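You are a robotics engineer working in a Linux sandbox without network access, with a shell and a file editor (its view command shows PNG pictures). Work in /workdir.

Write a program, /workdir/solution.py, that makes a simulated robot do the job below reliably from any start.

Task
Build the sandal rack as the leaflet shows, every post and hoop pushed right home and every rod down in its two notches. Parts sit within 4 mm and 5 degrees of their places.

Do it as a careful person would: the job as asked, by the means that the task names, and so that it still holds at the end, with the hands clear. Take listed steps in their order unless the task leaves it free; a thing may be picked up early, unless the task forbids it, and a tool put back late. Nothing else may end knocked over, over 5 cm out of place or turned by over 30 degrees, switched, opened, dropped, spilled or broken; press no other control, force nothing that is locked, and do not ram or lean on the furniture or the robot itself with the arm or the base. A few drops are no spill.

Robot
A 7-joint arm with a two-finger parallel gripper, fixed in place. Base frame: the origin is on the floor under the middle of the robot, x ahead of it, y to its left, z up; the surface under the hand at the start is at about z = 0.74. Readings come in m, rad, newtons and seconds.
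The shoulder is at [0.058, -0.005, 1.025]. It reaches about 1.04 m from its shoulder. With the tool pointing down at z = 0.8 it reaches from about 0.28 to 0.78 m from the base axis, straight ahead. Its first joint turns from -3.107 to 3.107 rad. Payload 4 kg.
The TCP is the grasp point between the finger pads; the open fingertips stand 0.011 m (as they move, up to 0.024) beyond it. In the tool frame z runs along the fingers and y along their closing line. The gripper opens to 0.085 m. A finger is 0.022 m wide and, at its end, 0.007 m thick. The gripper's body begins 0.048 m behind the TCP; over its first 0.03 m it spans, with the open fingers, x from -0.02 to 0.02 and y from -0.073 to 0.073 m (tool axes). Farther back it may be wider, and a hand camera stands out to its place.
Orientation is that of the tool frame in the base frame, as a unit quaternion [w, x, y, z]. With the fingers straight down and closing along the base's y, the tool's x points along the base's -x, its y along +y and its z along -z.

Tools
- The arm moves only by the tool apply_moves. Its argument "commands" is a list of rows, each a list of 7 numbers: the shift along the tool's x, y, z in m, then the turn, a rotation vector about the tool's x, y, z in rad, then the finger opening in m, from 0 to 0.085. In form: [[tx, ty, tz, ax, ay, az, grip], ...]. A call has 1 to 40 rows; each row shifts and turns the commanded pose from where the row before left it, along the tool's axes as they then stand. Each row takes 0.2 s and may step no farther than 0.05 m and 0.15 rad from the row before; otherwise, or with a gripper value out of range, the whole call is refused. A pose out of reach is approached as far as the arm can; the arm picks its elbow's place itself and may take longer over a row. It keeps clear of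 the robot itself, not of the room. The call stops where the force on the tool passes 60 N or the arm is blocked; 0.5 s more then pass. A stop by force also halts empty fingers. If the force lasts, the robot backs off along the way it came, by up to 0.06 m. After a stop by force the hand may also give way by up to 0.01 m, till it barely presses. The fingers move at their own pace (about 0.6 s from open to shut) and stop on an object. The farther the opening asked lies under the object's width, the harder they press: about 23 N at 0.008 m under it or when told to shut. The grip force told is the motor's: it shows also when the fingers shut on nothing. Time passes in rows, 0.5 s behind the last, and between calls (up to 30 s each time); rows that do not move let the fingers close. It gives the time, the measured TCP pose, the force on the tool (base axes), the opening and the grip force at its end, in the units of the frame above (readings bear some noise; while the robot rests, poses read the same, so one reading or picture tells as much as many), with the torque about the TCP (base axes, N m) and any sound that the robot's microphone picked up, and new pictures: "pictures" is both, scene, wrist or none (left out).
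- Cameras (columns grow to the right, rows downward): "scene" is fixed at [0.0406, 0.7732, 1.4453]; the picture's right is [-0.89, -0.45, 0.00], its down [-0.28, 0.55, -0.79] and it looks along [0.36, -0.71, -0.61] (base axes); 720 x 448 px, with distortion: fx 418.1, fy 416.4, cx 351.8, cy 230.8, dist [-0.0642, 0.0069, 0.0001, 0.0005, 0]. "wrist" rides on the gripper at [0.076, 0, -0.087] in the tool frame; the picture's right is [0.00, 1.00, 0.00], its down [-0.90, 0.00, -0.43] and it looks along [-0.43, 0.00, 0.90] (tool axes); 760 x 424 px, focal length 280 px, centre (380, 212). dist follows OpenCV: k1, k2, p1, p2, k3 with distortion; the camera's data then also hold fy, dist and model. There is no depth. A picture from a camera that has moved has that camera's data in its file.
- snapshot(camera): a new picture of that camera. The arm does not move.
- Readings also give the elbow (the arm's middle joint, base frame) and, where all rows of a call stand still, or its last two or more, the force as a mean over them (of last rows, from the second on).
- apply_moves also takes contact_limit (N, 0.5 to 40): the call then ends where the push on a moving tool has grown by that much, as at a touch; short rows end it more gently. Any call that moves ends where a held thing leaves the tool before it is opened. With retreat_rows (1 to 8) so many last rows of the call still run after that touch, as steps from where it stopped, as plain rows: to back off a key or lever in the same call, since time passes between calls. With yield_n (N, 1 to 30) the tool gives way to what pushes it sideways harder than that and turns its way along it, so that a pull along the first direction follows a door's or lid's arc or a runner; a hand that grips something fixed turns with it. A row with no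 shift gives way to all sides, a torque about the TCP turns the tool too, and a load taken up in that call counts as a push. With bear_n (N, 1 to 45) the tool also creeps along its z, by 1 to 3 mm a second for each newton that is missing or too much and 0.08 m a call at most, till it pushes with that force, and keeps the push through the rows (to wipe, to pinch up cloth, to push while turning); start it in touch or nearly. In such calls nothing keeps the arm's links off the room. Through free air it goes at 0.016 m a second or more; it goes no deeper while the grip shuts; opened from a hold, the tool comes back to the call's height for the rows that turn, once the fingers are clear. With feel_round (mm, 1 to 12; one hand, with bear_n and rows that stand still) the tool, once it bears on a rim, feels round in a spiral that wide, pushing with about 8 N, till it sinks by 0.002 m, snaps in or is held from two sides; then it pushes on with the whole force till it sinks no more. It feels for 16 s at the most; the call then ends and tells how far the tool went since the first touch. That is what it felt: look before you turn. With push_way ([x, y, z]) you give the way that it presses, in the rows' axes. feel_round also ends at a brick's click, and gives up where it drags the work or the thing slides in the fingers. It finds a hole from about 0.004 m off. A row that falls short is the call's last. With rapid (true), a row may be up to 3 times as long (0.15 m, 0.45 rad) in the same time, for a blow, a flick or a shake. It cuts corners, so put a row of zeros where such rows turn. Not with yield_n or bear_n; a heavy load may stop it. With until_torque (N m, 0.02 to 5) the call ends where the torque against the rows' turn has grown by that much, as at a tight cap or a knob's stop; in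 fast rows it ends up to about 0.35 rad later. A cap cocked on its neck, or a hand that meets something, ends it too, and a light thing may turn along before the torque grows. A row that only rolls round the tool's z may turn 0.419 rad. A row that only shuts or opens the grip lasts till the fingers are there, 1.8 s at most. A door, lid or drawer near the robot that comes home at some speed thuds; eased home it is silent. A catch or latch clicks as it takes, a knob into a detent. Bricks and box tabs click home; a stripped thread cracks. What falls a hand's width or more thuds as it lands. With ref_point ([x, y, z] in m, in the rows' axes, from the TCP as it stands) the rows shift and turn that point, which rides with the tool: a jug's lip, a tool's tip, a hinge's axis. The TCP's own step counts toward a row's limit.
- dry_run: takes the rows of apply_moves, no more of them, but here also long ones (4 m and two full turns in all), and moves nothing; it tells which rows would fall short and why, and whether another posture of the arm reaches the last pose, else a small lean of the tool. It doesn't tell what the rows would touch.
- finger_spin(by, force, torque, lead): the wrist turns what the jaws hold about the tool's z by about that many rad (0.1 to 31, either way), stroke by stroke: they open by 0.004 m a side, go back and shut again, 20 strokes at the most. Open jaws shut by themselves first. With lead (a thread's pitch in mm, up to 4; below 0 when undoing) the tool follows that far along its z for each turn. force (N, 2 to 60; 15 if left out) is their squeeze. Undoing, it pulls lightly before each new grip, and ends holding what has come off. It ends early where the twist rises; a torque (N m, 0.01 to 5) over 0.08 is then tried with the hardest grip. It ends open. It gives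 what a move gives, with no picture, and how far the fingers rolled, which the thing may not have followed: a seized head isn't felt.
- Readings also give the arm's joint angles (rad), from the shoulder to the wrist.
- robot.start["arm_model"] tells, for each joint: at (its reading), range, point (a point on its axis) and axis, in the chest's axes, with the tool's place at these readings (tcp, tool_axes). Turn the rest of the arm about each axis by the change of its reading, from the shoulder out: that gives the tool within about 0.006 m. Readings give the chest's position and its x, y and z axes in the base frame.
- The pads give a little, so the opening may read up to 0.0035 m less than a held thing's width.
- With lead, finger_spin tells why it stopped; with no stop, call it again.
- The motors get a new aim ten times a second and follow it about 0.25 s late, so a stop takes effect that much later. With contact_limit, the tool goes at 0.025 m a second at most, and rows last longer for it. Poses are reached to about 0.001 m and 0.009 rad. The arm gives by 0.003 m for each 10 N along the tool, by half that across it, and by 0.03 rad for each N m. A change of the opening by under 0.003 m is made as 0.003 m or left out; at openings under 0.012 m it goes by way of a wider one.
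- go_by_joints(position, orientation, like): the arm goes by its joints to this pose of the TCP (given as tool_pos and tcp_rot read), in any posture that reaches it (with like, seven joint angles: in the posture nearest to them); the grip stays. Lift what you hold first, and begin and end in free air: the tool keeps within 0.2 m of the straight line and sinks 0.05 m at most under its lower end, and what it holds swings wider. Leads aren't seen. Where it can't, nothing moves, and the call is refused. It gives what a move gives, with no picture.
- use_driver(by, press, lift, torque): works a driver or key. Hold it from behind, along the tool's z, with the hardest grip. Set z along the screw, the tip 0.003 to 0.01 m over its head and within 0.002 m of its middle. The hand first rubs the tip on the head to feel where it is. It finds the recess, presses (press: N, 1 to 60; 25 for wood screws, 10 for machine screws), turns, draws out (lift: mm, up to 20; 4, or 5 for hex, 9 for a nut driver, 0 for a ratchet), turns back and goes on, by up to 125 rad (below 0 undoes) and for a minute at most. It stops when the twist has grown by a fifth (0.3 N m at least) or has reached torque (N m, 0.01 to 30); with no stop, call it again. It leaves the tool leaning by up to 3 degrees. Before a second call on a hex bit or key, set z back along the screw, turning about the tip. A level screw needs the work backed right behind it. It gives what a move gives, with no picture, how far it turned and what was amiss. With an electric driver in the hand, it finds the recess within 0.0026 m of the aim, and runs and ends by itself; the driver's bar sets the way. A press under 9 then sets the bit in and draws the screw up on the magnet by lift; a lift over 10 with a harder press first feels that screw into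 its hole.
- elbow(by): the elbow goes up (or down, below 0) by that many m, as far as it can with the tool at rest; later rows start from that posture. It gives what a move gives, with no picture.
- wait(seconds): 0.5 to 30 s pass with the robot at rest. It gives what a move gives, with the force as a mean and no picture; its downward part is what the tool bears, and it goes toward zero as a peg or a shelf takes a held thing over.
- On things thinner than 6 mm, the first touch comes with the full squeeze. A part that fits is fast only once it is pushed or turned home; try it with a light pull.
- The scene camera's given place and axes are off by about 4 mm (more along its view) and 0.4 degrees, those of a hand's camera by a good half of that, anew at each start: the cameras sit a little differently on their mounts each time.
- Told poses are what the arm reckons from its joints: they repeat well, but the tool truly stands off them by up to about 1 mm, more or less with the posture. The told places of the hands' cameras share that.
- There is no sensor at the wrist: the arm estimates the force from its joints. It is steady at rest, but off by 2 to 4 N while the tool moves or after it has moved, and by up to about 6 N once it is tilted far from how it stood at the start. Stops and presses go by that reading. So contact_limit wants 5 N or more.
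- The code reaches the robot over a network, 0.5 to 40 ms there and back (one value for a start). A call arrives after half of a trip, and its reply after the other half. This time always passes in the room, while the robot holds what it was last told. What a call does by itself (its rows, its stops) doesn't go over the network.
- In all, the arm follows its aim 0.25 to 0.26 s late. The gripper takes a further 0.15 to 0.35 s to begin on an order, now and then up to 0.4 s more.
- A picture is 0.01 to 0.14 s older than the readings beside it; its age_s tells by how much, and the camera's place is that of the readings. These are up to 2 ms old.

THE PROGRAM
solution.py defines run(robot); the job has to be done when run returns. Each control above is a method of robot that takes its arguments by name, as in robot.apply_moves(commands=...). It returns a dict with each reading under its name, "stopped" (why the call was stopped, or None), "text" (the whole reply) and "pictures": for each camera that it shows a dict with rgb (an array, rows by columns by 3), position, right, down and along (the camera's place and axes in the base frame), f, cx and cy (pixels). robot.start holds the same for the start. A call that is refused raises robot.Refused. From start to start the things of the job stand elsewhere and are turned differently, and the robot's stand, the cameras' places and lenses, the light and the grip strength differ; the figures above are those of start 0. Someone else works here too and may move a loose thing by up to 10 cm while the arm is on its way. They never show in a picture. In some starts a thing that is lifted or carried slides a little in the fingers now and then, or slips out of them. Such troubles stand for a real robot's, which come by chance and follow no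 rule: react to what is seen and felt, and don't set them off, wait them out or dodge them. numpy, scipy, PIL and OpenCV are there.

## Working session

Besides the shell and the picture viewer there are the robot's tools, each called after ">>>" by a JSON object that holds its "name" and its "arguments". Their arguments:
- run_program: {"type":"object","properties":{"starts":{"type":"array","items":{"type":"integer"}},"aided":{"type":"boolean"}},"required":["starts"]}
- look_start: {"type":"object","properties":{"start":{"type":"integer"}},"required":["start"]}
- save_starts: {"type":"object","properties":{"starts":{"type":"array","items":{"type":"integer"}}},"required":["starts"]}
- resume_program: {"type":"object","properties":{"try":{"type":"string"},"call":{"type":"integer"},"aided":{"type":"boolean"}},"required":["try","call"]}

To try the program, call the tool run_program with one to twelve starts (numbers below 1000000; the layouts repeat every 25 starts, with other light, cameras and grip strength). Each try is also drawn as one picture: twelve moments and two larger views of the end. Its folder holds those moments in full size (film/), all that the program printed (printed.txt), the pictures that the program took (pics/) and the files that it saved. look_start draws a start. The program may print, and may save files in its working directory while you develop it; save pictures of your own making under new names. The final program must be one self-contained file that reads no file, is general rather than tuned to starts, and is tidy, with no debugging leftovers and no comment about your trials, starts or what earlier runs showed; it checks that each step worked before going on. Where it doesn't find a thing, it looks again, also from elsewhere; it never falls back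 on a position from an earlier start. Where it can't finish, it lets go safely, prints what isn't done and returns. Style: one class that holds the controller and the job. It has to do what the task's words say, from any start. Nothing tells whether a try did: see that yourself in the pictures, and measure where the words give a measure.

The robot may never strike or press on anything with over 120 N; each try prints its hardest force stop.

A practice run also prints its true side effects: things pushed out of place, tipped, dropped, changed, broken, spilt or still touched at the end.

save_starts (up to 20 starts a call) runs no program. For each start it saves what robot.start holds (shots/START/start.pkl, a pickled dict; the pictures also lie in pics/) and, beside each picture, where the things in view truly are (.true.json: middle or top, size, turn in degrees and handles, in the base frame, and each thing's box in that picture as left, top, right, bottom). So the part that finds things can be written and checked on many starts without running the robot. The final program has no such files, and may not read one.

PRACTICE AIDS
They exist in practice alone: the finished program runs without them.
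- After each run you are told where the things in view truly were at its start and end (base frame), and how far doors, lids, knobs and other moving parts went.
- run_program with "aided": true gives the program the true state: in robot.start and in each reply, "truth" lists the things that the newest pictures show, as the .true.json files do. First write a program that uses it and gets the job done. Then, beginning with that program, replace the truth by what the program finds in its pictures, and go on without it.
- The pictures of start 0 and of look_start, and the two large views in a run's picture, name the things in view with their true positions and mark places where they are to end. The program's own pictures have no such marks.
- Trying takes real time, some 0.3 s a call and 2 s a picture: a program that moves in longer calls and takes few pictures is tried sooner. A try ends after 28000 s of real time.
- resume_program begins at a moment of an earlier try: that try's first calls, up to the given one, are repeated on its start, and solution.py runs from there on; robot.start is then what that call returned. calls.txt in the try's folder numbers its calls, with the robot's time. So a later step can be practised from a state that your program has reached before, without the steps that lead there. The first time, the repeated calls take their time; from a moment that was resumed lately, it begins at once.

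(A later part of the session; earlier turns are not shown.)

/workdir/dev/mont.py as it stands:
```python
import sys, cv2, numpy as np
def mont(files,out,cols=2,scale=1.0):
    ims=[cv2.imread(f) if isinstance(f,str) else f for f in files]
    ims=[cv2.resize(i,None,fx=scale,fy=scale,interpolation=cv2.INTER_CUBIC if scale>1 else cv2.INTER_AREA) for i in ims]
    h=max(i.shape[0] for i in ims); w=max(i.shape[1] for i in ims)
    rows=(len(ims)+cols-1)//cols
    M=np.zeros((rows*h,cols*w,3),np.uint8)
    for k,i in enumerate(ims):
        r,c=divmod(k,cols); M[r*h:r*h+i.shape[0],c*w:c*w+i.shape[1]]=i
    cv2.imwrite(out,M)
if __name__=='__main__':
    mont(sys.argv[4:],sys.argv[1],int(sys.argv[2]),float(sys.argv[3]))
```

```bash
cd /workdir; cat > dev/base.py <<'E'
import numpy as np, cv2, pickle, time
from scipy.spatial.transform import Rotation as Rot

def down(yaw=0.0, pitch=0.0):
    R0=np.array([[-1.,0,0],[0,1,0],[0,0,-1]])
    return Rot.from_euler('z',yaw).as_matrix()@Rot.from_euler('y',-pitch).as_matrix()@R0
CAM=np.array([0.076,0,-0.087])
class B:
    def __init__(s,robot):
        s.r=robot; s.take(robot.start); s.grip=min(0.085,robot.start['finger_gap']); s.n=0
    def take(s,o):
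        s.o=o; s.p=np.array(o['tool_pos']); q=o['tcp_rot']; s.R=Rot.from_quat([q[1],q[2],q[3],q[0]]).as_matrix(); return o
    def rows(s,p,R,step=0.04,turn=0.12,p0=None,R0=None):
        p0=s.p if p0 is None else p0; R0=s.R if R0 is None else R0
        d=np.array(p)-p0; w=Rot.from_matrix(R0.T@R).as_rotvec()
        n=max(1,int(np.ceil(max(np.linalg.norm(d)/step,np.linalg.norm(w)/turn))))
        out=[];Rk=R0
        for k in range(n):
            out.append([*map(float,Rk.T@d/n),*map(float,w/n),float(s.grip)]); Rk=Rk@Rot.from_rotvec(w/n).as_matrix()
        return out
    def go(s,p,R=None,step=0.04,**kw):
        R=s.R if R is None else R
        rows=s.rows(p,R,step)
        for i in range(0,len(rows),40):
            s.take(s.r.apply_moves(commands=rows[i:i+40],**kw))
        print('go',np.round(p,4),'err',np.round((s.p-p)*1000,1),np.round(Rot.from_matrix(R.T@s.R).as_rotvec(),4),s.o['stopped'],'F',s.o['wrist_force'],'t',s.o['time'],'q',s.o['joint angles'])
        return s.o
    def snap(s,name,cam='wrist'):
        o=s.r.snapshot(camera=cam)
        pickle.dump({'o':o,'p':s.p,'R':s.R},open(f'v_{name}.pkl','wb'))
        return o
    def view(s,c,R,name):
        s.go(np.array(c)-R@CAM,R); return s.snap(name)
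E
cat dev/base.py > solution.py; cat >> solution.py <<'E'
def run(robot):
    b=B(robot)
    D=np.radians
    o=b.view([0.55,-0.108,1.03],down(0,D(30)),'leaf')
    print(b.o['text']); print(b.o.keys()); print(o['text']); print(o.keys())
    for i,y in enumerate((-0.0,-0.21)):
        b.view([0.655,y,1.03],down(0,D(30)),f'leafT{i}')
        b.view([0.625,y,0.96],down(0,D(25)),f'leafB{i}')
    b.go([0.5,-0.15,1.0],down(0,0))
    b.view([0.50,-0.15,1.10],down(0,D(-25)),'base')
    b.view([0.50,-0.45,1.10],down(0,D(-25)),'rails')
    b.view([0.47,-0.50,0.95],down(0,D(0)),'rails2')
    b.view([0.33,-0.52,1.03],down(0,D(-15)),'posts')
    b.go([0.4,-0.2,1.0],down(0,0))
    b.view([0.30,-0.255,0.92],down(0,D(-10)),'rail0')
    b.view([0.52,-0.0,0.92],down(0,D(0)),'sock')
    b.view([0.45,0.29,1.10],down(0,D(-25)),'rods')
    b.view([0.54,0.29,0.97],down(0,D(0)),'hoops')
E
```

```text
(no output)
```

>>> {"name": "run_program", "arguments": {"starts": [0], "aided": true}}

```text
start 0: the program ran to its end; ended at 24 s after 28 calls; force stops 0; side effects: none; picture: runs/004_start0/film.png
truly, at the start (base frame, m): rack base middle [0.52, -0.15, 0.755], turned -83.0 degrees; short post middle [0.333, -0.445, 0.806], turned -90.0 degrees; short post middle [0.333, -0.495, 0.806], turned -90.0 degrees; short post middle [0.333, -0.545, 0.806], turned -90.0 degrees; short post middle [0.333, -0.595, 0.806], turned -90.0 degrees; side rail middle [0.33, -0.255, 0.762], turned 4.0 degrees; side rail middle [0.647, -0.448, 0.762], turned 104.0 degrees; shelf rod middle [0.318, 0.29, 0.758], turned -90.0 degrees; shelf rod middle [0.363, 0.29, 0.758], turned -90.0 degrees; shelf rod middle [0.408, 0.29, 0.758], turned -90.0 degrees; short post middle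 [0.387, -0.445, 0.806], turned -90.0 degrees; short post middle [0.387, -0.495, 0.806], turned -90.0 degrees; short post middle [0.387, -0.545, 0.806], turned -90.0 degrees; short post middle [0.387, -0.595, 0.806], turned -90.0 degrees; side rail middle [0.542, -0.538, 0.762], turned -101.0 degrees; side rail middle [0.553, -0.669, 0.762], turned 127.0 degrees
truly, at the end (base frame, m): rack base middle [0.52, -0.15, 0.755], turned -83.0 degrees; short post middle [0.333, -0.445, 0.806], turned -90.0 degrees; side rail middle [0.33, -0.255, 0.762], turned 4.0 degrees; side rail middle [0.647, -0.448, 0.762], turned 104.0 degrees; shelf rod middle [0.318, 0.29, 0.758], turned -90.0 degrees; shelf rod middle [0.363, 0.29, 0.758], turned -90.0 degrees; shelf rod middle [0.408, 0.29, 0.758], turned -90.0 degrees; short post middle [0.387, -0.445, 0.806], turned -90.0 degrees; short post middle [0.387, -0.495, 0.806], turned -90.0 degrees; side rail middle [0.542, -0.538, 0.762], turned -101.0 degrees; side rail middle [0.553, -0.669, 0.762], turned 127.0 degrees; shelf rod middle [0.453, 0.29, 0.758], turned -90.0 degrees; shelf rod middle [0.496, 0.29, 0.758], turned -90.0 degrees; shelf rod middle [0.576, 0.27, 0.749], turned -89.0 degrees; end hoop middle [0.635, 0.3, 0.786], turned 0.0 degrees; end hoop middle [0.685, 0.3, 0.786], turned 0.0 degrees
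ct_keys(['stopped', 'text', 'time', 'tool_pos', 'tcp_rot', 'wrist_force', 'torque', 'finger_gap', 'gripper_force', 'joint angles', 'elbow', "joints allow a turn about the tool's z of", 'chest position', 'chest axes', 'truth', 'pictures'])
taken
dict_keys(['stopped', 'text', 'taken', 'truth', 'pictures'])
go [ 0.7643 -0.      0.9927] err [ 0.2 -0.6 -0.8] [ 0.0007 -0.0022  0.0102] None F [2.0, 1.1, -0.2] t 3.1 q [-0.396, 0.777, -0.805, 1.237, 0.792, 0.864, 2.637]
go [ 0.7306 -0.      0.9133] err [ 0.1 -0.6  0.6] [ 0.0039 -0.0032 -0.0009] None F [1.0, 0.6, 0.7] t 4.3 q [-0.396, 0.817, -0.749, 1.388, 0.831, 0.773, 2.567]
go [ 0.7643 -0.21    0.9927] err [ 1.2  1.  -0.9] [-0.0054  0.006  -0.0048] None F [2.1, 1.4, -0.6] t 6.0 q [-0.759, 0.946, -1.03, 1.037, 0.806, 0.991, 3.063]
go [ 0.7306 -0.21    0.9133] err [-0.2 -0.1  0.4] [-0.0011 -0.0051  0.0043] None F [1.8, 0.3, 0.0] t 7.2 q [-0.796, 0.972, -0.962, 1.215, 0.841, 0.885, 2.986]
go [ 0.5  -0.15  1.  ] err [-0.2 -0.7  0.5] [ 0.002 -0.002 -0.002] None F [1.1, -0.6, 0.9] t 9.2 q [-0.967, 0.653, -1.126, 1.468, 0.593, 1.389, 2.96]
go [ 0.5321 -0.15    0.989 ] err [ 1.   0.8 -0.6] [0.0015 0.0032 0.0024] None F [-1.0, -0.3, 0.5] t 10.6 q [-0.534, 0.97, -0.901, 0.843, 0.663, 2.002, 3.039]
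go [ 0.5321 -0.45    0.989 ] err [ -0.4 269.5  -1.1] [-0.0004 -0.0007  0.002 ] None F [0.2, 0.4, -0.5] t 11.4 q [-0.595, 1.021, -1.028, 0.805, 0.787, 2.053, 3.06]
go [ 0.546 -0.5    0.863] err [-12.  240.3  92.4] [0.008  0.3194 0.008 ] None F [-0.1, 0.2, 0.0] t 12.7 q [-0.792, 1.171, -1.431, 0.859, 1.159, 2.047, 3.06]
go [ 0.3809 -0.52    0.9263] err [143.2 246.2  27.2] [0.0046 0.0494 0.0107] None F [-0.8, -0.9, -0.8] t 13.4 q [-0.838, 1.183, -1.471, 0.892, 1.189, 2.049, 3.06]
go [ 0.4 -0.2  1. ] err [-1.  -0.2 -0.2] [0.008 0.    0.004] None F [0.8, -0.6, -1.4] t 14.8 q [-1.361, 0.951, -1.782, 1.698, 0.932, 1.669, 2.702]
go [ 0.3597 -0.255   0.8211] err [ 0.5  1.5 -0.1] [-0.0076 -0.0003 -0.0047] None F [0.5, -0.6, 0.9] t 16.4 q [-1.36, 1.232, -1.487, 1.831, 1.182, 1.564, 2.721]
go [ 0.596 -0.     0.833] err [ 0.8  0.  -1. ] [0.004 0.002 0.002] None F [-0.9, -0.5, -1.6] t 18.8 q [-0.586, 1.236, -1.41, 1.443, 1.216, 1.468, 2.33]
go [0.4821 0.29   0.989 ] err [ 0.3 -2.1 -0. ] [-0.0004 -0.0007  0.002 ] None F [0.7, 0.3, -0.4] t 21.9 q [0.122, 1.115, -1.358, 0.834, 0.716, 1.965, 2.093]
go [0.616 0.29  0.883] err [-0.4  1.3 -0.1] [ 0.     0.006 -0.006] None F [0.9, 0.1, -0.4] t 23.5 q [0.099, 1.171, -1.232, 0.955, 1.049, 1.548, 2.169]
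```

```bash
cd /workdir; ls runs/004_start0 runs/004_start0/*/ | head -100; head -40 runs/004_start0/printed.txt | cut -c1-400; head runs/004_start0/calls.txt | cut -c1-300; cat > dev/pk.py <<'E'
import pickle,sys,cv2,numpy as np
sys.path.insert(0,'/workdir/dev')
from mont import mont
def img(f,flip=True):
    d=pickle.load(open(f,'rb')); p=list(d['o']['pictures'].values())[0]
    im=p['rgb'][:,:,::-1]
    return np.ascontiguousarray(im[::-1,::-1] if flip else im)
if __name__=='__main__':
    mont([img(f) for f in sys.argv[4:]],sys.argv[1],int(sys.argv[2]),float(sys.argv[3]))
E
python3 dev/pk.py pics/leaf.png 1 2.2 runs/004_start0/v_leaf.pkl; python3 dev/pk.py pics/leaf2.png 2 1.3 runs/004_start0/v_leaf{T0,T1,B0,B1}.pkl
```

```text
runs/004_start0:
calls.txt
film
film.png
pics
printed.txt
solution.py
v_base.pkl
v_hoops.pkl
v_leaf.pkl
v_leafB0.pkl
v_leafB1.pkl
v_leafT0.pkl
v_leafT1.pkl
v_posts.pkl
v_rail0.pkl
v_rails.pkl
v_rails2.pkl
v_rods.pkl
v_sock.pkl

runs/004_start0/film/:
00_0s.png
01_0s.png
02_6s.png
03_6s.png
04_11s.png
05_11s.png
06_16s.png
07_16s.png
08_22s.png
09_22s.png
10_24s.png
11_24s.png

runs/004_start0/pics/:
000_scene.json
000_scene.png
000_wrist.json
000_wrist.png
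002_wrist.json
002_wrist.png
004_wrist.json
004_wrist.png
006_wrist.json
006_wrist.png
009_wrist.json
009_wrist.png
011_wrist.json
011_wrist.png
014_wrist.json
014_wrist.png
017_wrist.json
017_wrist.png
019_wrist.json
019_wrist.png
021_wrist.json
021_wrist.png
025_wrist.json
025_wrist.png
027_wrist.json
027_wrist.png
030_wrist.json
030_wrist.png
032_wrist.json
032_wrist.png
go [ 0.6593 -0.108   0.9927] err [ 0.1 -0.3  0.6] [-0.001   0.0036 -0.0039] None F [1.5, 1.6, 0.6] t 1.7 q [-0.82, 0.625, -0.951, 1.583, 0.707, 0.71, 2.81]
time: 1.7
tool_pos: [0.6594, -0.1083, 0.9933]
tcp_rot: [0.257, -0.002, 0.966, 0.0]
wrist_force: [1.5, 1.6, 0.6]
torque: [-0.31, 0.37, -0.05]
finger_gap: 0.0851
gripper_force: 0.1
joint angles: [-0.82, 0.625, -0.951, 1.583, 0.707, 0.71, 2.81]
elbow: [0.2189, -0.1821, 1.369]
joints allow a turn about the tool's z of: [6.283, -0.524]
chest position: [0.0001, 0.0001, 1.0248]
chest axes: [[1.0, 0.0, 0.0], [0.0, 1.0, 0.0], [0.0, 0.0, 1.0]]
dict_keys(['stopped', 'text', 'time', 'tool_pos', 'tcp_rot', 'wrist_force', 'torque', 'finger_gap', 'gripper_force', 'joint angles', 'elbow', "joints allow a turn about the tool's z of", 'chest position', 'chest axes', 'truth', 'pictures'])
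taken
dict_keys(['stopped', 'text', 'taken', 'truth', 'pictures'])
go [ 0.7643 -0.      0.9927] err [ 0.2 -0.6 -0.8] [ 0.0007 -0.0022  0.0102] None F [2.0, 1.1, -0.2] t 3.1 q [-0.396, 0.777, -0.805, 1.237, 0.792, 0.864, 2.637]
go [ 0.7306 -0.      0.9133] err [ 0.1 -0.6  0.6] [ 0.0039 -0.0032 -0.0009] None F [1.0, 0.6, 0.7] t 4.3 q [-0.396, 0.817, -0.749, 1.388, 0.831, 0.773, 2.567]
go [ 0.7643 -0.21    0.9927] err [ 1.2  1.  -0.9] [-0.0054  0.006  -0.0048] None F [2.1, 1.4, -0.6] t 6.0 q [-0.759, 0.946, -1.03, 1.037, 0.806, 0.991, 3.063]
go [ 0.7306 -0.21    0.9133] err [-0.2 -0.1  0.4] [-0.0011 -0.0051  0.0043] None F [1.8, 0.3, 0.0] t 7.2 q [-0.796, 0.972, -0.962, 1.215, 0.841, 0.885, 2.986]
go [ 0.5  -0.15  1.  ] err [-0.2 -0.7  0.5] [ 0.002 -0.002 -0.002] None F [1.1, -0.6, 0.9] t 9.2 q [-0.967, 0.653, -1.126, 1.468, 0.593, 1.389, 2.96]
go [ 0.5321 -0.15    0.989 ] err [ 1.   0.8 -0.6] [0.0015 0.0032 0.0024] None F [-1.0, -0.3, 0.5] t 10.6 q [-0.534, 0.97, -0.901, 0.843, 0.663, 2.002, 3.039]
go [ 0.5321 -0.45    0.989 ] err [ -0.4 269.5  -1.1] [-0.0004 -0.0007  0.002 ] None F [0.2, 0.4, -0.5] t 11.4 q [-0.595, 1.021, -1.028, 0.805, 0.787, 2.053, 3.06]
go [ 0.546 -0.5    0.863] err [-12.  240.3  92.4] [0.008  0.3194 0.008 ] None F [-0.1, 0.2, 0.0] t 12.7 q [-0.792, 1.171, -1.431, 0.859, 1.159, 2.047, 3.06]
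go [ 0.3809 -0.52    0.9263] err [143.2 246.2  27.2] [0.0046 0.0494 0.0107] None F [-0.8, -0.9, -0.8] t 13.4 q [-0.838, 1.183, -1.471, 0.892, 1.189, 2.049, 3.06]
go [ 0.4 -0.2  1. ] err [-1.  -0.2 -0.2] [0.008 0.    0.004] None F [0.8, -0.6, -1.4] t 14.8 q [-1.361, 0.951, -1.782, 1.698, 0.932, 1.669, 2.702]
go [ 0.3597 -0.255   0.8211] err [ 0.5  1.5 -0.1] [-0.0076 -0.0003 -0.0047] None F [0.5, -0.6, 0.9] t 16.4 q [-1.36, 1.232, -1.487, 1.831, 1.182, 1.564, 2.721]
go [ 0.596 -0.     0.833] err [ 0.8  0.  -1. ] [0.004 0.002 0.002] None F [-0.9, -0.5, -1.6] t 18.8 q [-0.586, 1.236, -1.41, 1.443, 1.216, 1.468, 2.33]
go [0.4821 0.29   0.989 ] err [ 0.3 -2.1 -0. ] [-0.0004 -0.0007  0.002 ] None F [0.7, 0.3, -0.4] t 21.9 q [0.122, 1.115, -1.358, 0.834, 0.716, 1.965, 2.093]
go [0.616 0.29  0.883] err [-0.4  1.3 -0.1] [ 0.     0.006 -0.006] None F [0.9, 0.1, -0.4] t 23.5 q [0.099, 1.171, -1.232, 0.955, 1.049, 1.548, 2.169]
1 1.7 s apply_moves
2 1.7 s snapshot
3 3.1 s apply_moves
4 3.1 s snapshot
5 4.3 s apply_moves
6 4.3 s snapshot
7 6.0 s apply_moves
8 6.0 s snapshot
9 7.2 s apply_moves
10 7.2 s snapshot
```

View /workdir/pics/leaf.png

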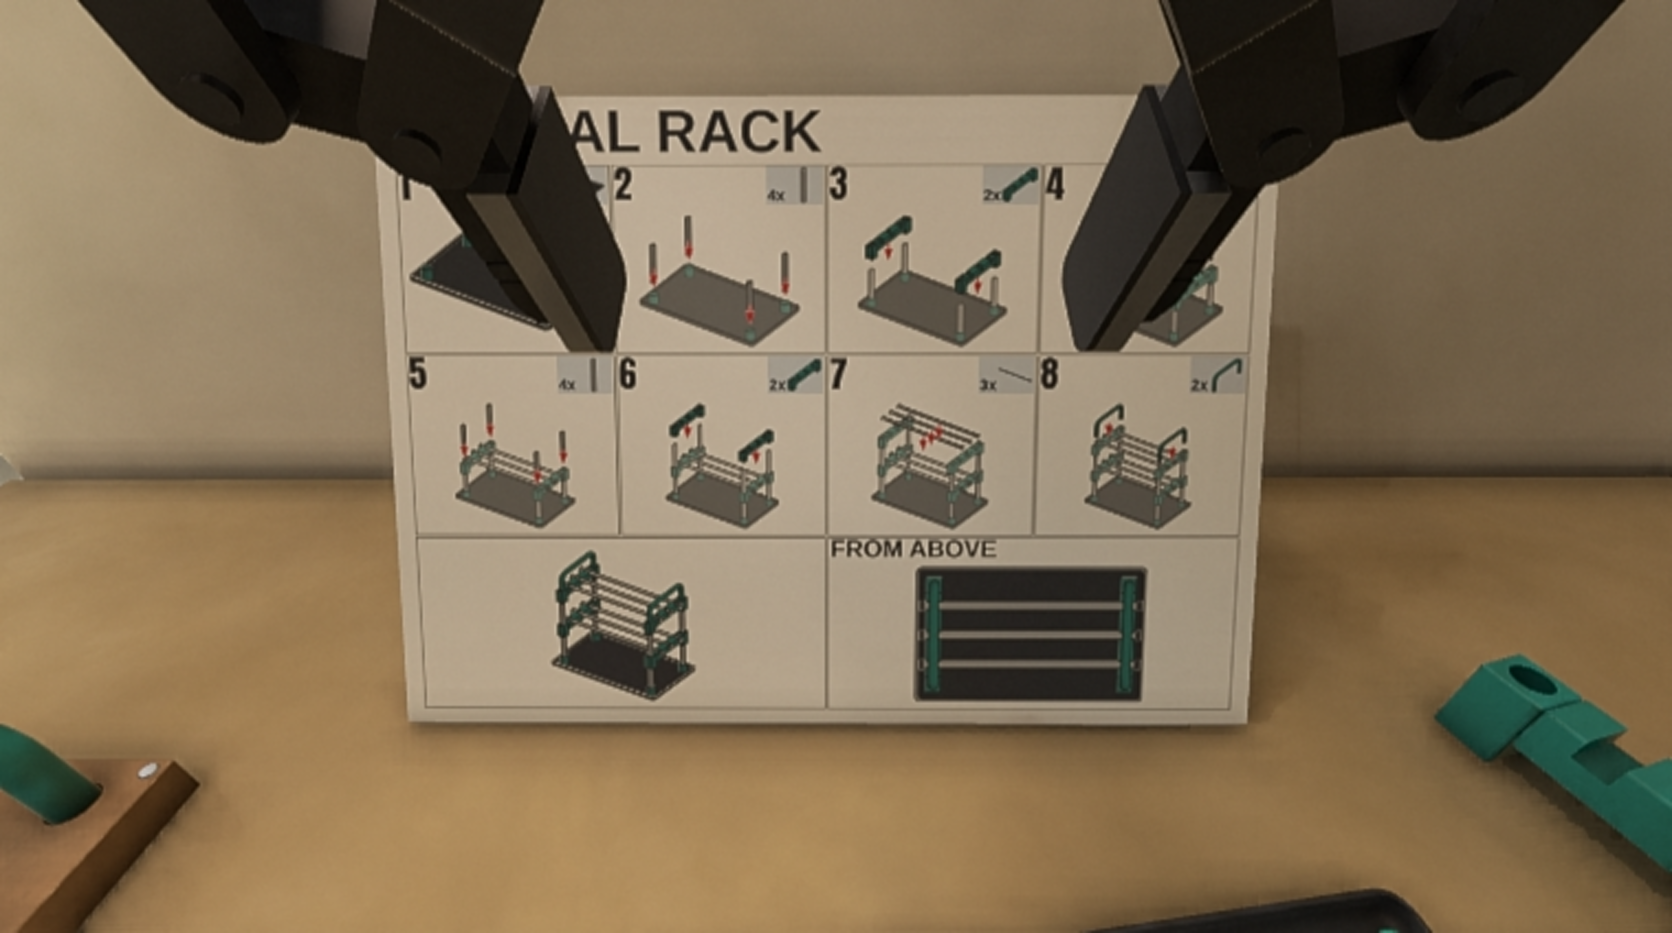

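View /workdir/pics/leaf2.png

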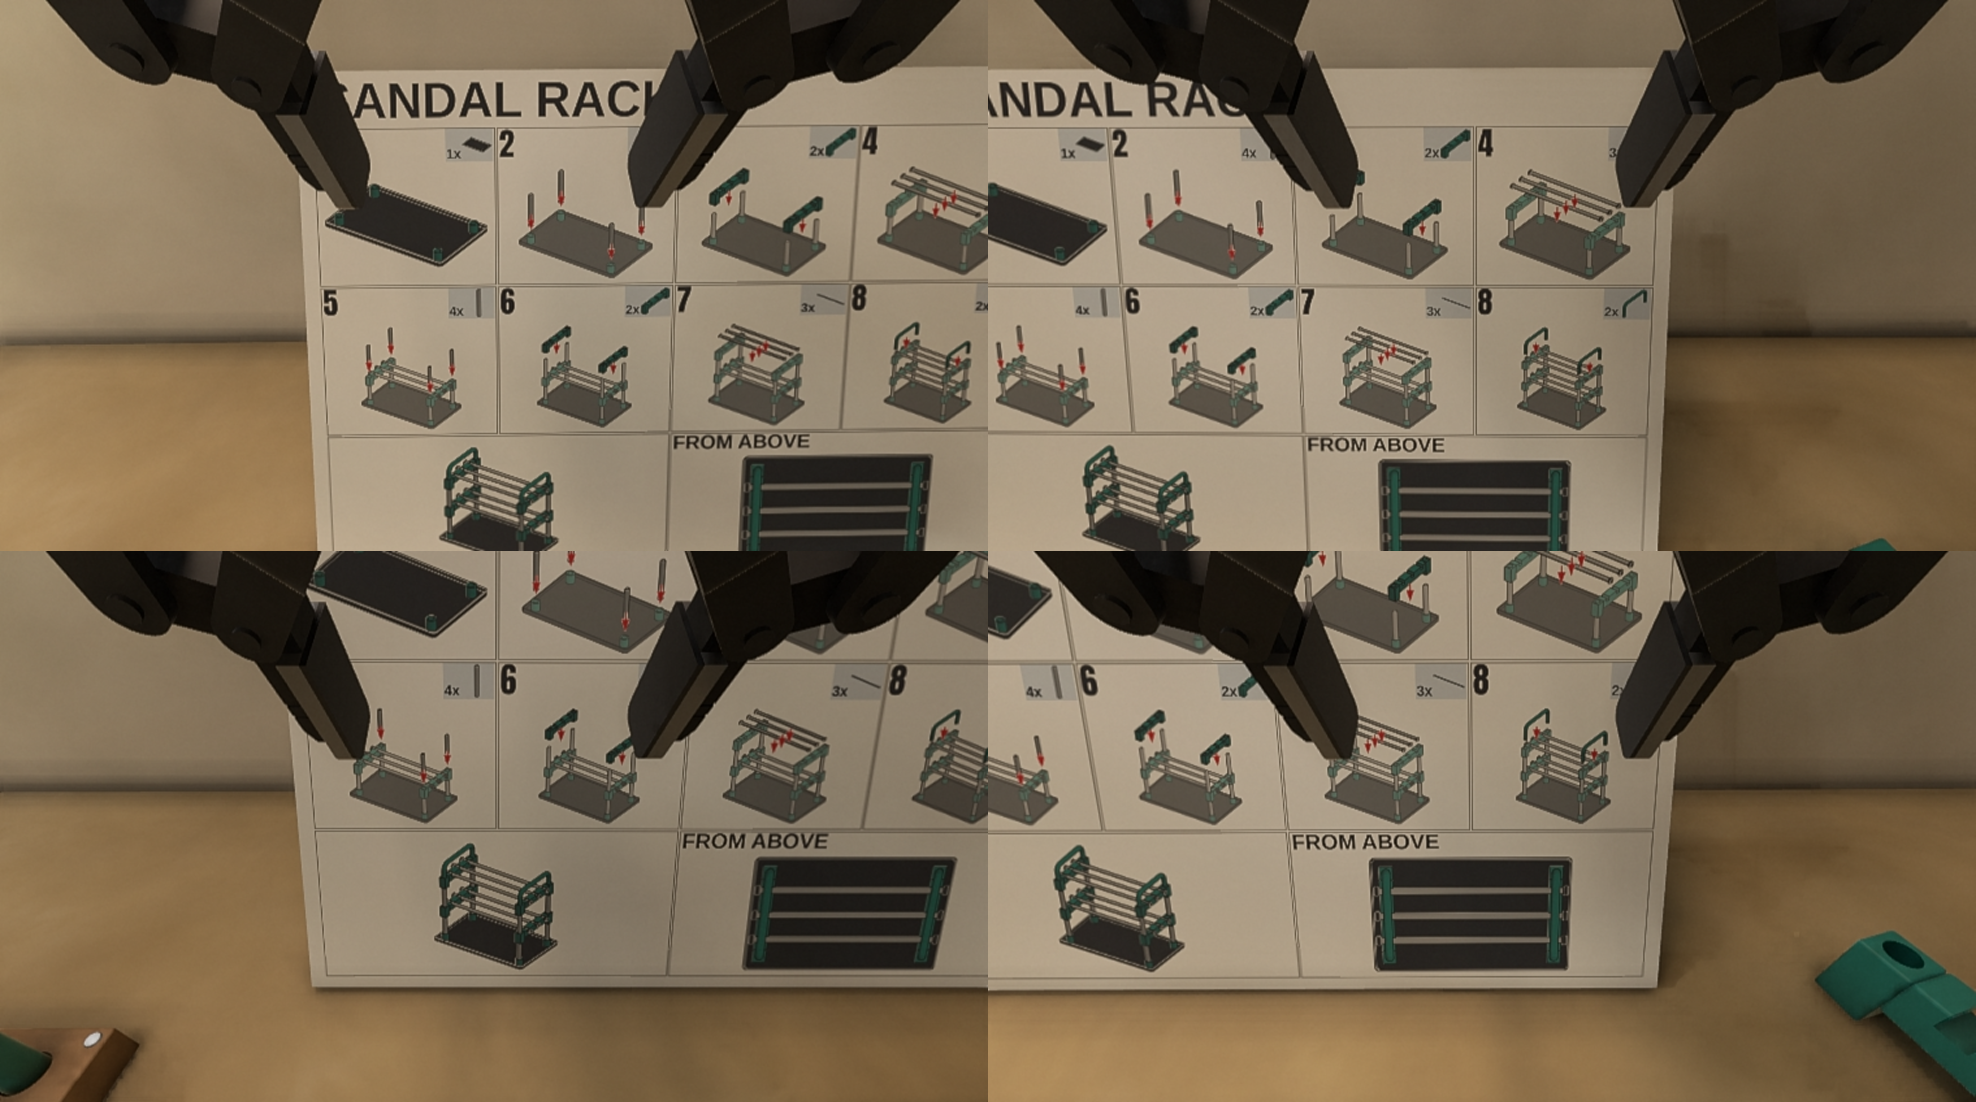

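```bash
cd /workdir; python3 dev/pk.py pics/parts.png 2 1.3 runs/004_start0/v_{base,rail0,sock,rods,hoops,posts}.pkl; python3 - <<'E'
import pickle
for n in ('hoops','rail0'):
    d=pickle.load(open(f'runs/004_start0/v_{n}.pkl','rb'))
    T=d['o']['truth']
    print(type(T))
    for t in (T if isinstance(T,list) else T['things']):
        if 'hoop' in t['name'] or n=='rail0' and 'box' in t: print(t)
E
```

```text
<class 'list'>
<class 'list'>
```

View /workdir/pics/parts.png

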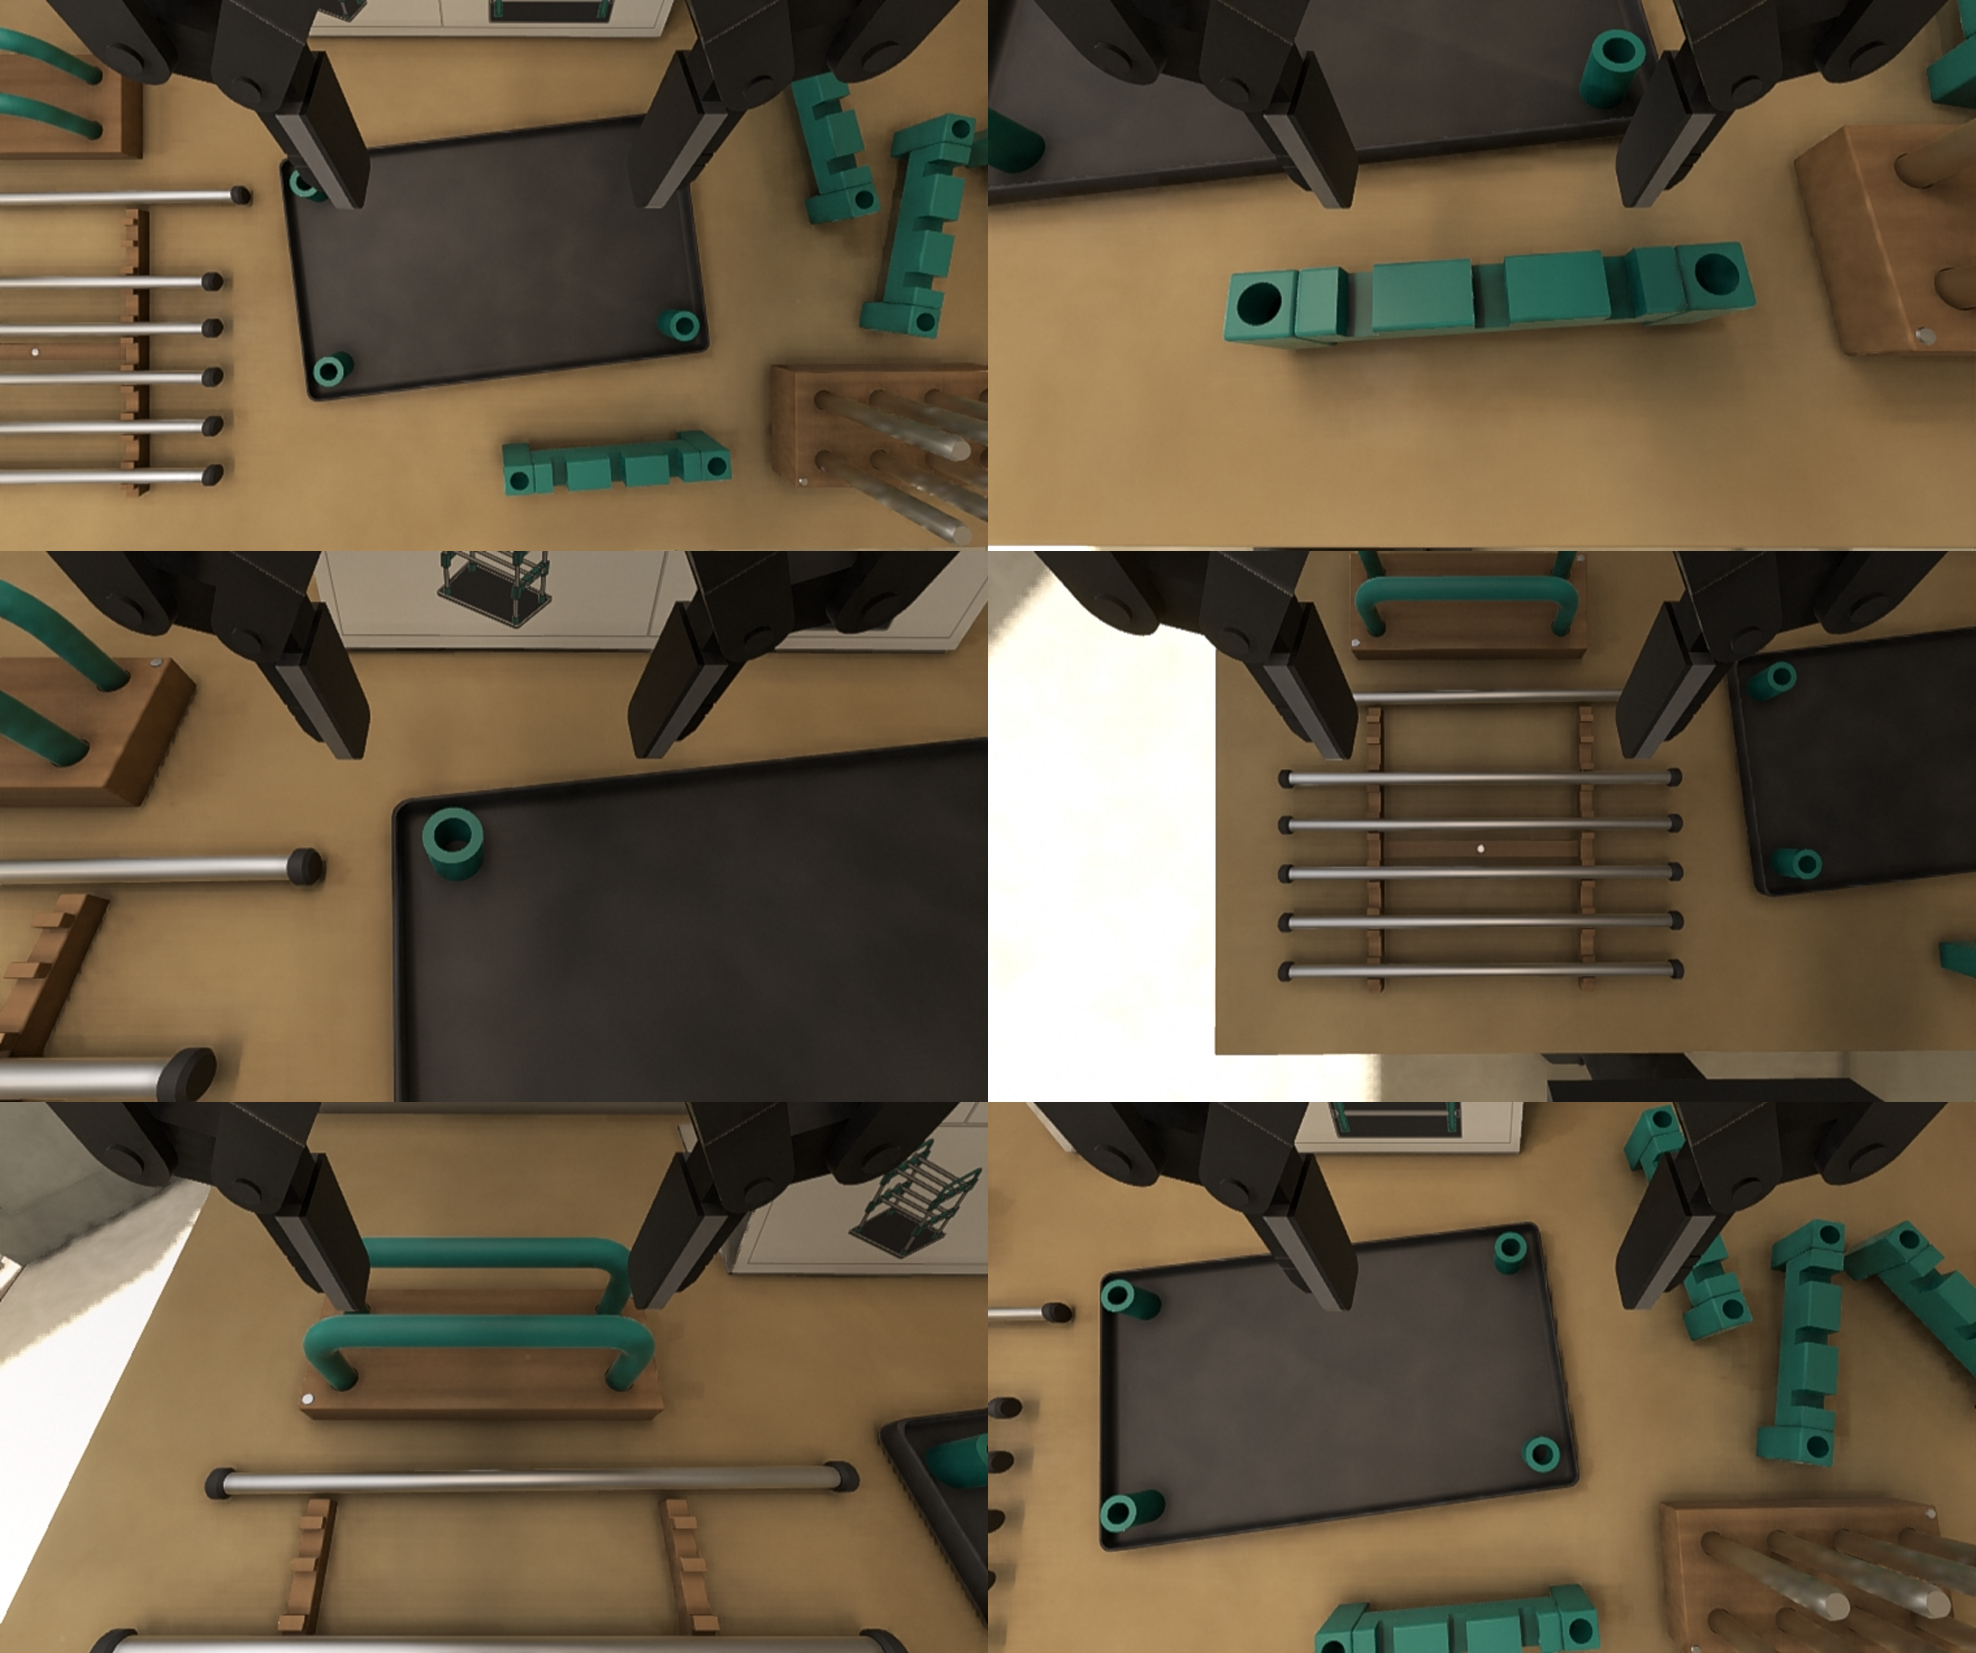

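```bash
cd /workdir; python3 - <<'E'
import pickle
for n in ('hoops',):
    d=pickle.load(open(f'runs/004_start0/v_{n}.pkl','rb'))
    T=d['o']['truth']
    print(T)
    print({k:v for k,v in d['o']['pictures']['wrist'].items() if k!='rgb'})
    print(d['p'],d['R'])
E
cat runs/004_start0/pics/032_wrist.json
python3 - <<'E'
import pickle,numpy as np
from scipy.spatial.transform import Rotation as Rot
for s in range(25):
    d=pickle.load(open(f'/workdir/shots/{s}/start.pkl','rb'))
    q=d['tcp_rot'];R=Rot.from_quat([*q[1:],q[0]]).as_matrix();w=d['pictures']['wrist']
    print(s,np.round(R.T@(w['position']-d['tool_pos']),4),np.round(R.T@w['along'],4),np.round(R.T@w['right'],4),w['f'],w['cx'],w['cy'],w.get('dist'),d['arm_model']['point'][:2], d['pictures']['scene']['position'])
E
```

```text
[{'name': 'rack base', 'centre': [0.52, -0.15, 0.755], 'size': [0.38, 0.23, 0.031], 'yaw': -83.0, 'tilt': 0, 'foot_top_z': [0.74, 0.771]}, {'name': 'short post', 'centre': [0.333, -0.445, 0.806], 'size': [0.016, 0.016, 0.12], 'yaw': -90.0, 'tilt': 0, 'foot_top_z': [0.746, 0.866]}, {'name': 'short post', 'centre': [0.333, -0.495, 0.806], 'size': [0.016, 0.016, 0.12], 'yaw': -90.0, 'tilt': 0, 'foot_top_z': [0.746, 0.866]}, {'name': 'short post', 'centre': [0.333, -0.545, 0.806], 'size': [0.016, 0.016, 0.12], 'yaw': -90.0, 'tilt': 0, 'foot_top_z': [0.746, 0.866]}, {'name': 'short post', 'centre': [0.333, -0.595, 0.806], 'size': [0.016, 0.016, 0.12], 'yaw': -90.0, 'tilt': 0, 'foot_top_z': [0.746, 0.866]}, {'name': 'side rail', 'centre': [0.33, -0.255, 0.762], 'size': [0.026, 0.196, 0.044], 'yaw': 4.0, 'tilt': 0, 'foot_top_z': [0.74, 0.784]}, {'name': 'side rail', 'centre': [0.647, -0.448, 0.762], 'size': [0.026, 0.196, 0.044], 'yaw': 104.0, 'tilt': 0, 'foot_top_z': [0.74, 0.784]}, {'name':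 'shelf rod', 'centre': [0.318, 0.29, 0.758], 'size': [0.369, 0.018, 0.018], 'yaw': -90.0, 'tilt': 11, 'foot_top_z': [0.747, 0.768]}, {'name': 'shelf rod', 'centre': [0.363, 0.29, 0.758], 'size': [0.369, 0.018, 0.018], 'yaw': -90.0, 'tilt': 11, 'foot_top_z': [0.747, 0.768]}, {'name': 'shelf rod', 'centre': [0.408, 0.29, 0.758], 'size': [0.369, 0.018, 0.018], 'yaw': -90.0, 'tilt': 11, 'foot_top_z': [0.747, 0.768]}, {'name': 'short post', 'centre': [0.387, -0.445, 0.806], 'size': [0.016, 0.016, 0.12], 'yaw': -90.0, 'tilt': 0, 'foot_top_z': [0.746, 0.866]}, {'name': 'short post', 'centre': [0.387, -0.495, 0.806], 'size': [0.016, 0.016, 0.12], 'yaw': -90.0, 'tilt': 0, 'foot_top_z': [0.746, 0.866]}, {'name': 'short post', 'centre': [0.387, -0.545, 0.806], 'size': [0.016, 0.016, 0.12], 'yaw': -90.0, 'tilt': 0, 'foot_top_z': [0.746, 0.866]}, {'name': 'short post', 'centre': [0.387, -0.595, 0.806], 'size': [0.016, 0.016, 0.12], 'yaw': -90.0, 'tilt': 0, 'foot_top_z': [0.746, 0.866]}, {'name': 'side rail', 'centre': [0.542, -0.538, 0.762], 'size': [0.026, 0.196, 0.044], 'yaw': -101.0, 'tilt': 0, 'foot_top_z': [0.74, 0.784]}, {'name': 'side rail', 'centre': [0.553, -0.669, 0.762], 'size': [0.026, 0.196, 0.044], 'yaw': 127.0, 'tilt': 0, 'foot_top_z': [0.74, 0.784]}]
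{'position': array([0.5407, 0.2905, 0.9702]), 'right': array([-6.2e-03,  1.0e+00,  2.0e-04]), 'down': array([0.9042, 0.0055, 0.4271]), 'along': array([ 0.4271,  0.0029, -0.9042]), 'f': 280.3, 'cx': 380.0, 'cy': 212.0, 'age_s': 0.017}
[0.6156 0.2913 0.8829] [[-9.99964001e-01 -5.99989200e-03 -5.99989200e-03]
 [-5.99989200e-03  9.99982000e-01 -1.79996760e-05]
 [ 5.99989200e-03  1.79996760e-05 -9.99982000e-01]]
{"position": [0.5407, 0.2905, 0.9702], "right": [-0.0062, 1.0, 0.0002], "down": [0.9042, 0.0055, 0.4271], "along": [0.4271, 0.0029, -0.9042], "f": 280.3, "cx": 380.0, "cy": 212.0, "age_s": 0.017}0 [ 0.0755  0.0002 -0.0871] [-4.309e-01 -6.000e-04  9.024e-01] [-5.e-04  1.e+00  4.e-04] 280.3 380.0 212.0 None [[0.06, 0.0, -0.1284], [0.058, -0.005, 0.0]] [0.0406 0.7732 1.4453]
1 [ 0.0749 -0.0001 -0.0874] [-0.4296 -0.0015  0.9031] [0.     1.     0.0017] 280.3 380.0 212.0 None [[0.06, 0.0, -0.1284], [0.0587, -0.0052, 0.0]] [-0.1726  0.775   1.5071]
2 [ 0.076  -0.0001 -0.087 ] [-4.288e-01  1.000e-04  9.034e-01] [-8.e-04  1.e+00 -6.e-04] 280.3 380.0 212.0 None [[0.06, 0.0, -0.1284], [0.0587, -0.0052, 0.0]] [0.0218 1.0543 1.7565]
3 [ 0.0761 -0.0002 -0.0872] [-0.4309  0.0014  0.9024] [-0.      1.     -0.0016] 280.3 380.0 212.0 None [[0.06, 0.0, -0.1284], [0.0563, -0.0039, 0.0]] [0.0316 0.7509 1.4592]
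4 [ 0.0757 -0.0001 -0.0871] [-4.304e-01 -7.000e-04  9.027e-01] [8.0e-04 1.0e+00 1.1e-03] 280.3 380.0 212.0 None [[0.06, 0.0, -0.1284], [0.0613, -0.0052, 0.0]] [-0.0555  0.8063  1.4889]
5 [ 0.0761  0.     -0.0873] [-4.313e-01  7.000e-04  9.022e-01] [-4.e-04  1.e+00 -9.e-04] 280.3 380.0 212.0 None [[0.06, 0.0, -0.1284], [0.0627, -0.0046, 0.0]] [ 0.0249 -0.0043  2.015 ]
6 [ 0.0757  0.0006 -0.0868] [-0.4288 -0.0012  0.9034] [-9.e-04  1.e+00  9.e-04] 280.3 380.0 212.0 None [[0.06, 0.0, -0.1284], [0.0609, -0.0053, 0.0]] [ 0.0524 -0.6027  1.8336]
7 [ 0.0757  0.0004 -0.0871] [-4.304e-01 -6.000e-04  9.027e-01] [-1.8e-03  1.0e+00 -4.0e-04] 280.3 380.0 212.0 None [[0.06, 0.0, -0.1284], [0.0568, -0.0043, 0.0]] [0.0123 0.7801 1.6534]
8 [ 0.0752 -0.0001 -0.0872] [-0.4313 -0.0015  0.9022] [-0.      1.      0.0016] 280.3 380.0 212.0 None [[0.06, 0.0, -0.1284], [0.0628, -0.0046, 0.0]] [ 0.0657 -0.3812  1.9904]
9 [ 0.0759 -0.     -0.087 ] [-4.290e-01 -8.000e-04  9.033e-01] [-1.e-04  1.e+00  8.e-04] 280.3 380.0 212.0 None [[0.06, 0.0, -0.1284], [0.0556, -0.003, 0.0]] [-0.1384  0.5824  1.5953]
10 [ 0.0756 -0.0005 -0.0871] [-4.305e-01 -4.000e-04  9.026e-01] [3.e-04 1.e+00 6.e-04] 280.3 380.0 212.0 None [[0.06, 0.0, -0.1284], [0.0597, -0.0054, 0.0]] [-0.1331 -0.5963  1.708 ]
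11 [ 0.0756 -0.0006 -0.0874] [-4.301e-01  2.000e-04  9.028e-01] [2.2e-03 1.0e+00 9.0e-04] 280.3 380.0 212.0 None [[0.06, 0.0, -0.1284], [0.0561, -0.0037, 0.0]] [0.0121 0.4652 1.7775]
12 [ 0.0752  0.0002 -0.087 ] [-4.302e-01  3.000e-04  9.027e-01] [-1.e-04  1.e+00 -3.e-04] 280.3 380.0 212.0 None [[0.06, 0.0, -0.1284], [0.0575, -0.0048, 0.0]] [0.1395 1.0683 1.8625]
13 [ 0.0756  0.0003 -0.0875] [-0.4279 -0.0017  0.9039] [-1.9e-03  1.0e+00  9.0e-04] 280.3 380.0 212.0 None [[0.06, 0.0, -0.1284], [0.0613, -0.0052, 0.0]] [ 0.1652 -0.1373  2.0421]
14 [ 0.0758  0.0006 -0.0868] [-4.307e-01 -5.000e-04  9.025e-01] [-9.e-04  1.e+00  2.e-04] 280.3 380.0 212.0 None [[0.06, 0.0, -0.1284], [0.0645, 0.0029, 0.0]] [-0.0714  0.7245  1.4879]
15 [ 0.0756 -0.0003 -0.0877] [-4.296e-01 -1.000e-04  9.031e-01] [3.e-04 1.e+00 1.e-04] 280.3 380.0 212.0 None [[0.06, 0.0, -0.1284], [0.0602, -0.0054, 0.0]] [0.0367 0.7987 1.5178]
16 [ 0.0759 -0.0004 -0.0875] [-0.4312  0.0013  0.9023] [ 1.2e-03  1.0e+00 -8.0e-04] 280.3 380.0 212.0 None [[0.06, 0.0, -0.1284], [0.0634, -0.0042, 0.0]] [-0.4375  1.306   2.0215]
17 [ 0.0757 -0.0001 -0.0872] [-4.315e-01 -7.000e-04  9.021e-01] [1.e-04 1.e+00 9.e-04] 280.3 380.0 212.0 None [[0.06, 0.0, -0.1284], [0.0602, -0.0054, 0.0]] [-0.104  -0.6702  1.6848]
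18 [ 0.0755 -0.0003 -0.0872] [-4.288e-01 -4.000e-04  9.034e-01] [-1.7e-03  1.0e+00 -3.0e-04] 280.3 380.0 212.0 None [[0.06, 0.0, -0.1284], [0.0608, -0.0053, 0.0]] [0.0726 0.8782 1.5183]
19 [ 0.0755  0.0002 -0.087 ] [-4.299e-01 -5.000e-04  9.029e-01] [4.e-04 1.e+00 7.e-04] 280.3 380.0 212.0 None [[0.06, 0.0, -0.1284], [0.0602, -0.0054, 0.0]] [-0.1928  0.7509  1.48  ]
20 [ 0.0757  0.0005 -0.0869] [-0.4307 -0.0022  0.9025] [5.0e-04 1.0e+00 2.7e-03] 280.3 380.0 212.0 None [[0.06, 0.0, -0.1284], [0.062, -0.005, 0.0]] [ 0.0687 -0.5363  1.8344]
21 [ 0.0761 -0.0002 -0.0872] [-4.306e-01 -4.000e-04  9.026e-01] [0.0014 1.     0.0012] 280.3 380.0 212.0 None [[0.06, 0.0, -0.1284], [0.0591, -0.0053, 0.0]] [0.0342 0.7487 1.5547]
22 [ 0.0759  0.0002 -0.0872] [-4.308e-01  4.000e-04  9.025e-01] [1.e-03 1.e+00 1.e-04] 280.3 380.0 212.0 None [[0.06, 0.0, -0.1284], [0.0566, -0.0042, 0.0]] [-0.087   0.6941  1.6139]
23 [ 0.0751 -0.0003 -0.0871] [-0.4309  0.002   0.9025] [ 0.0017  1.     -0.0014] 280.3 380.0 212.0 None [[0.06, 0.0, -0.1284], [0.06, -0.0054, 0.0]] [0.0644 0.627  1.7274]
24 [ 0.0754  0.0004 -0.0873] [-4.301e-01  9.000e-04  9.028e-01] [ 1.6e-03  1.0e+00 -2.0e-04] 280.3 380.0 212.0 None [[0.06, 0.0, -0.1284], [0.0631, -0.0044, 0.0]] [-0.1036 -0.5533  1.7161]
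```

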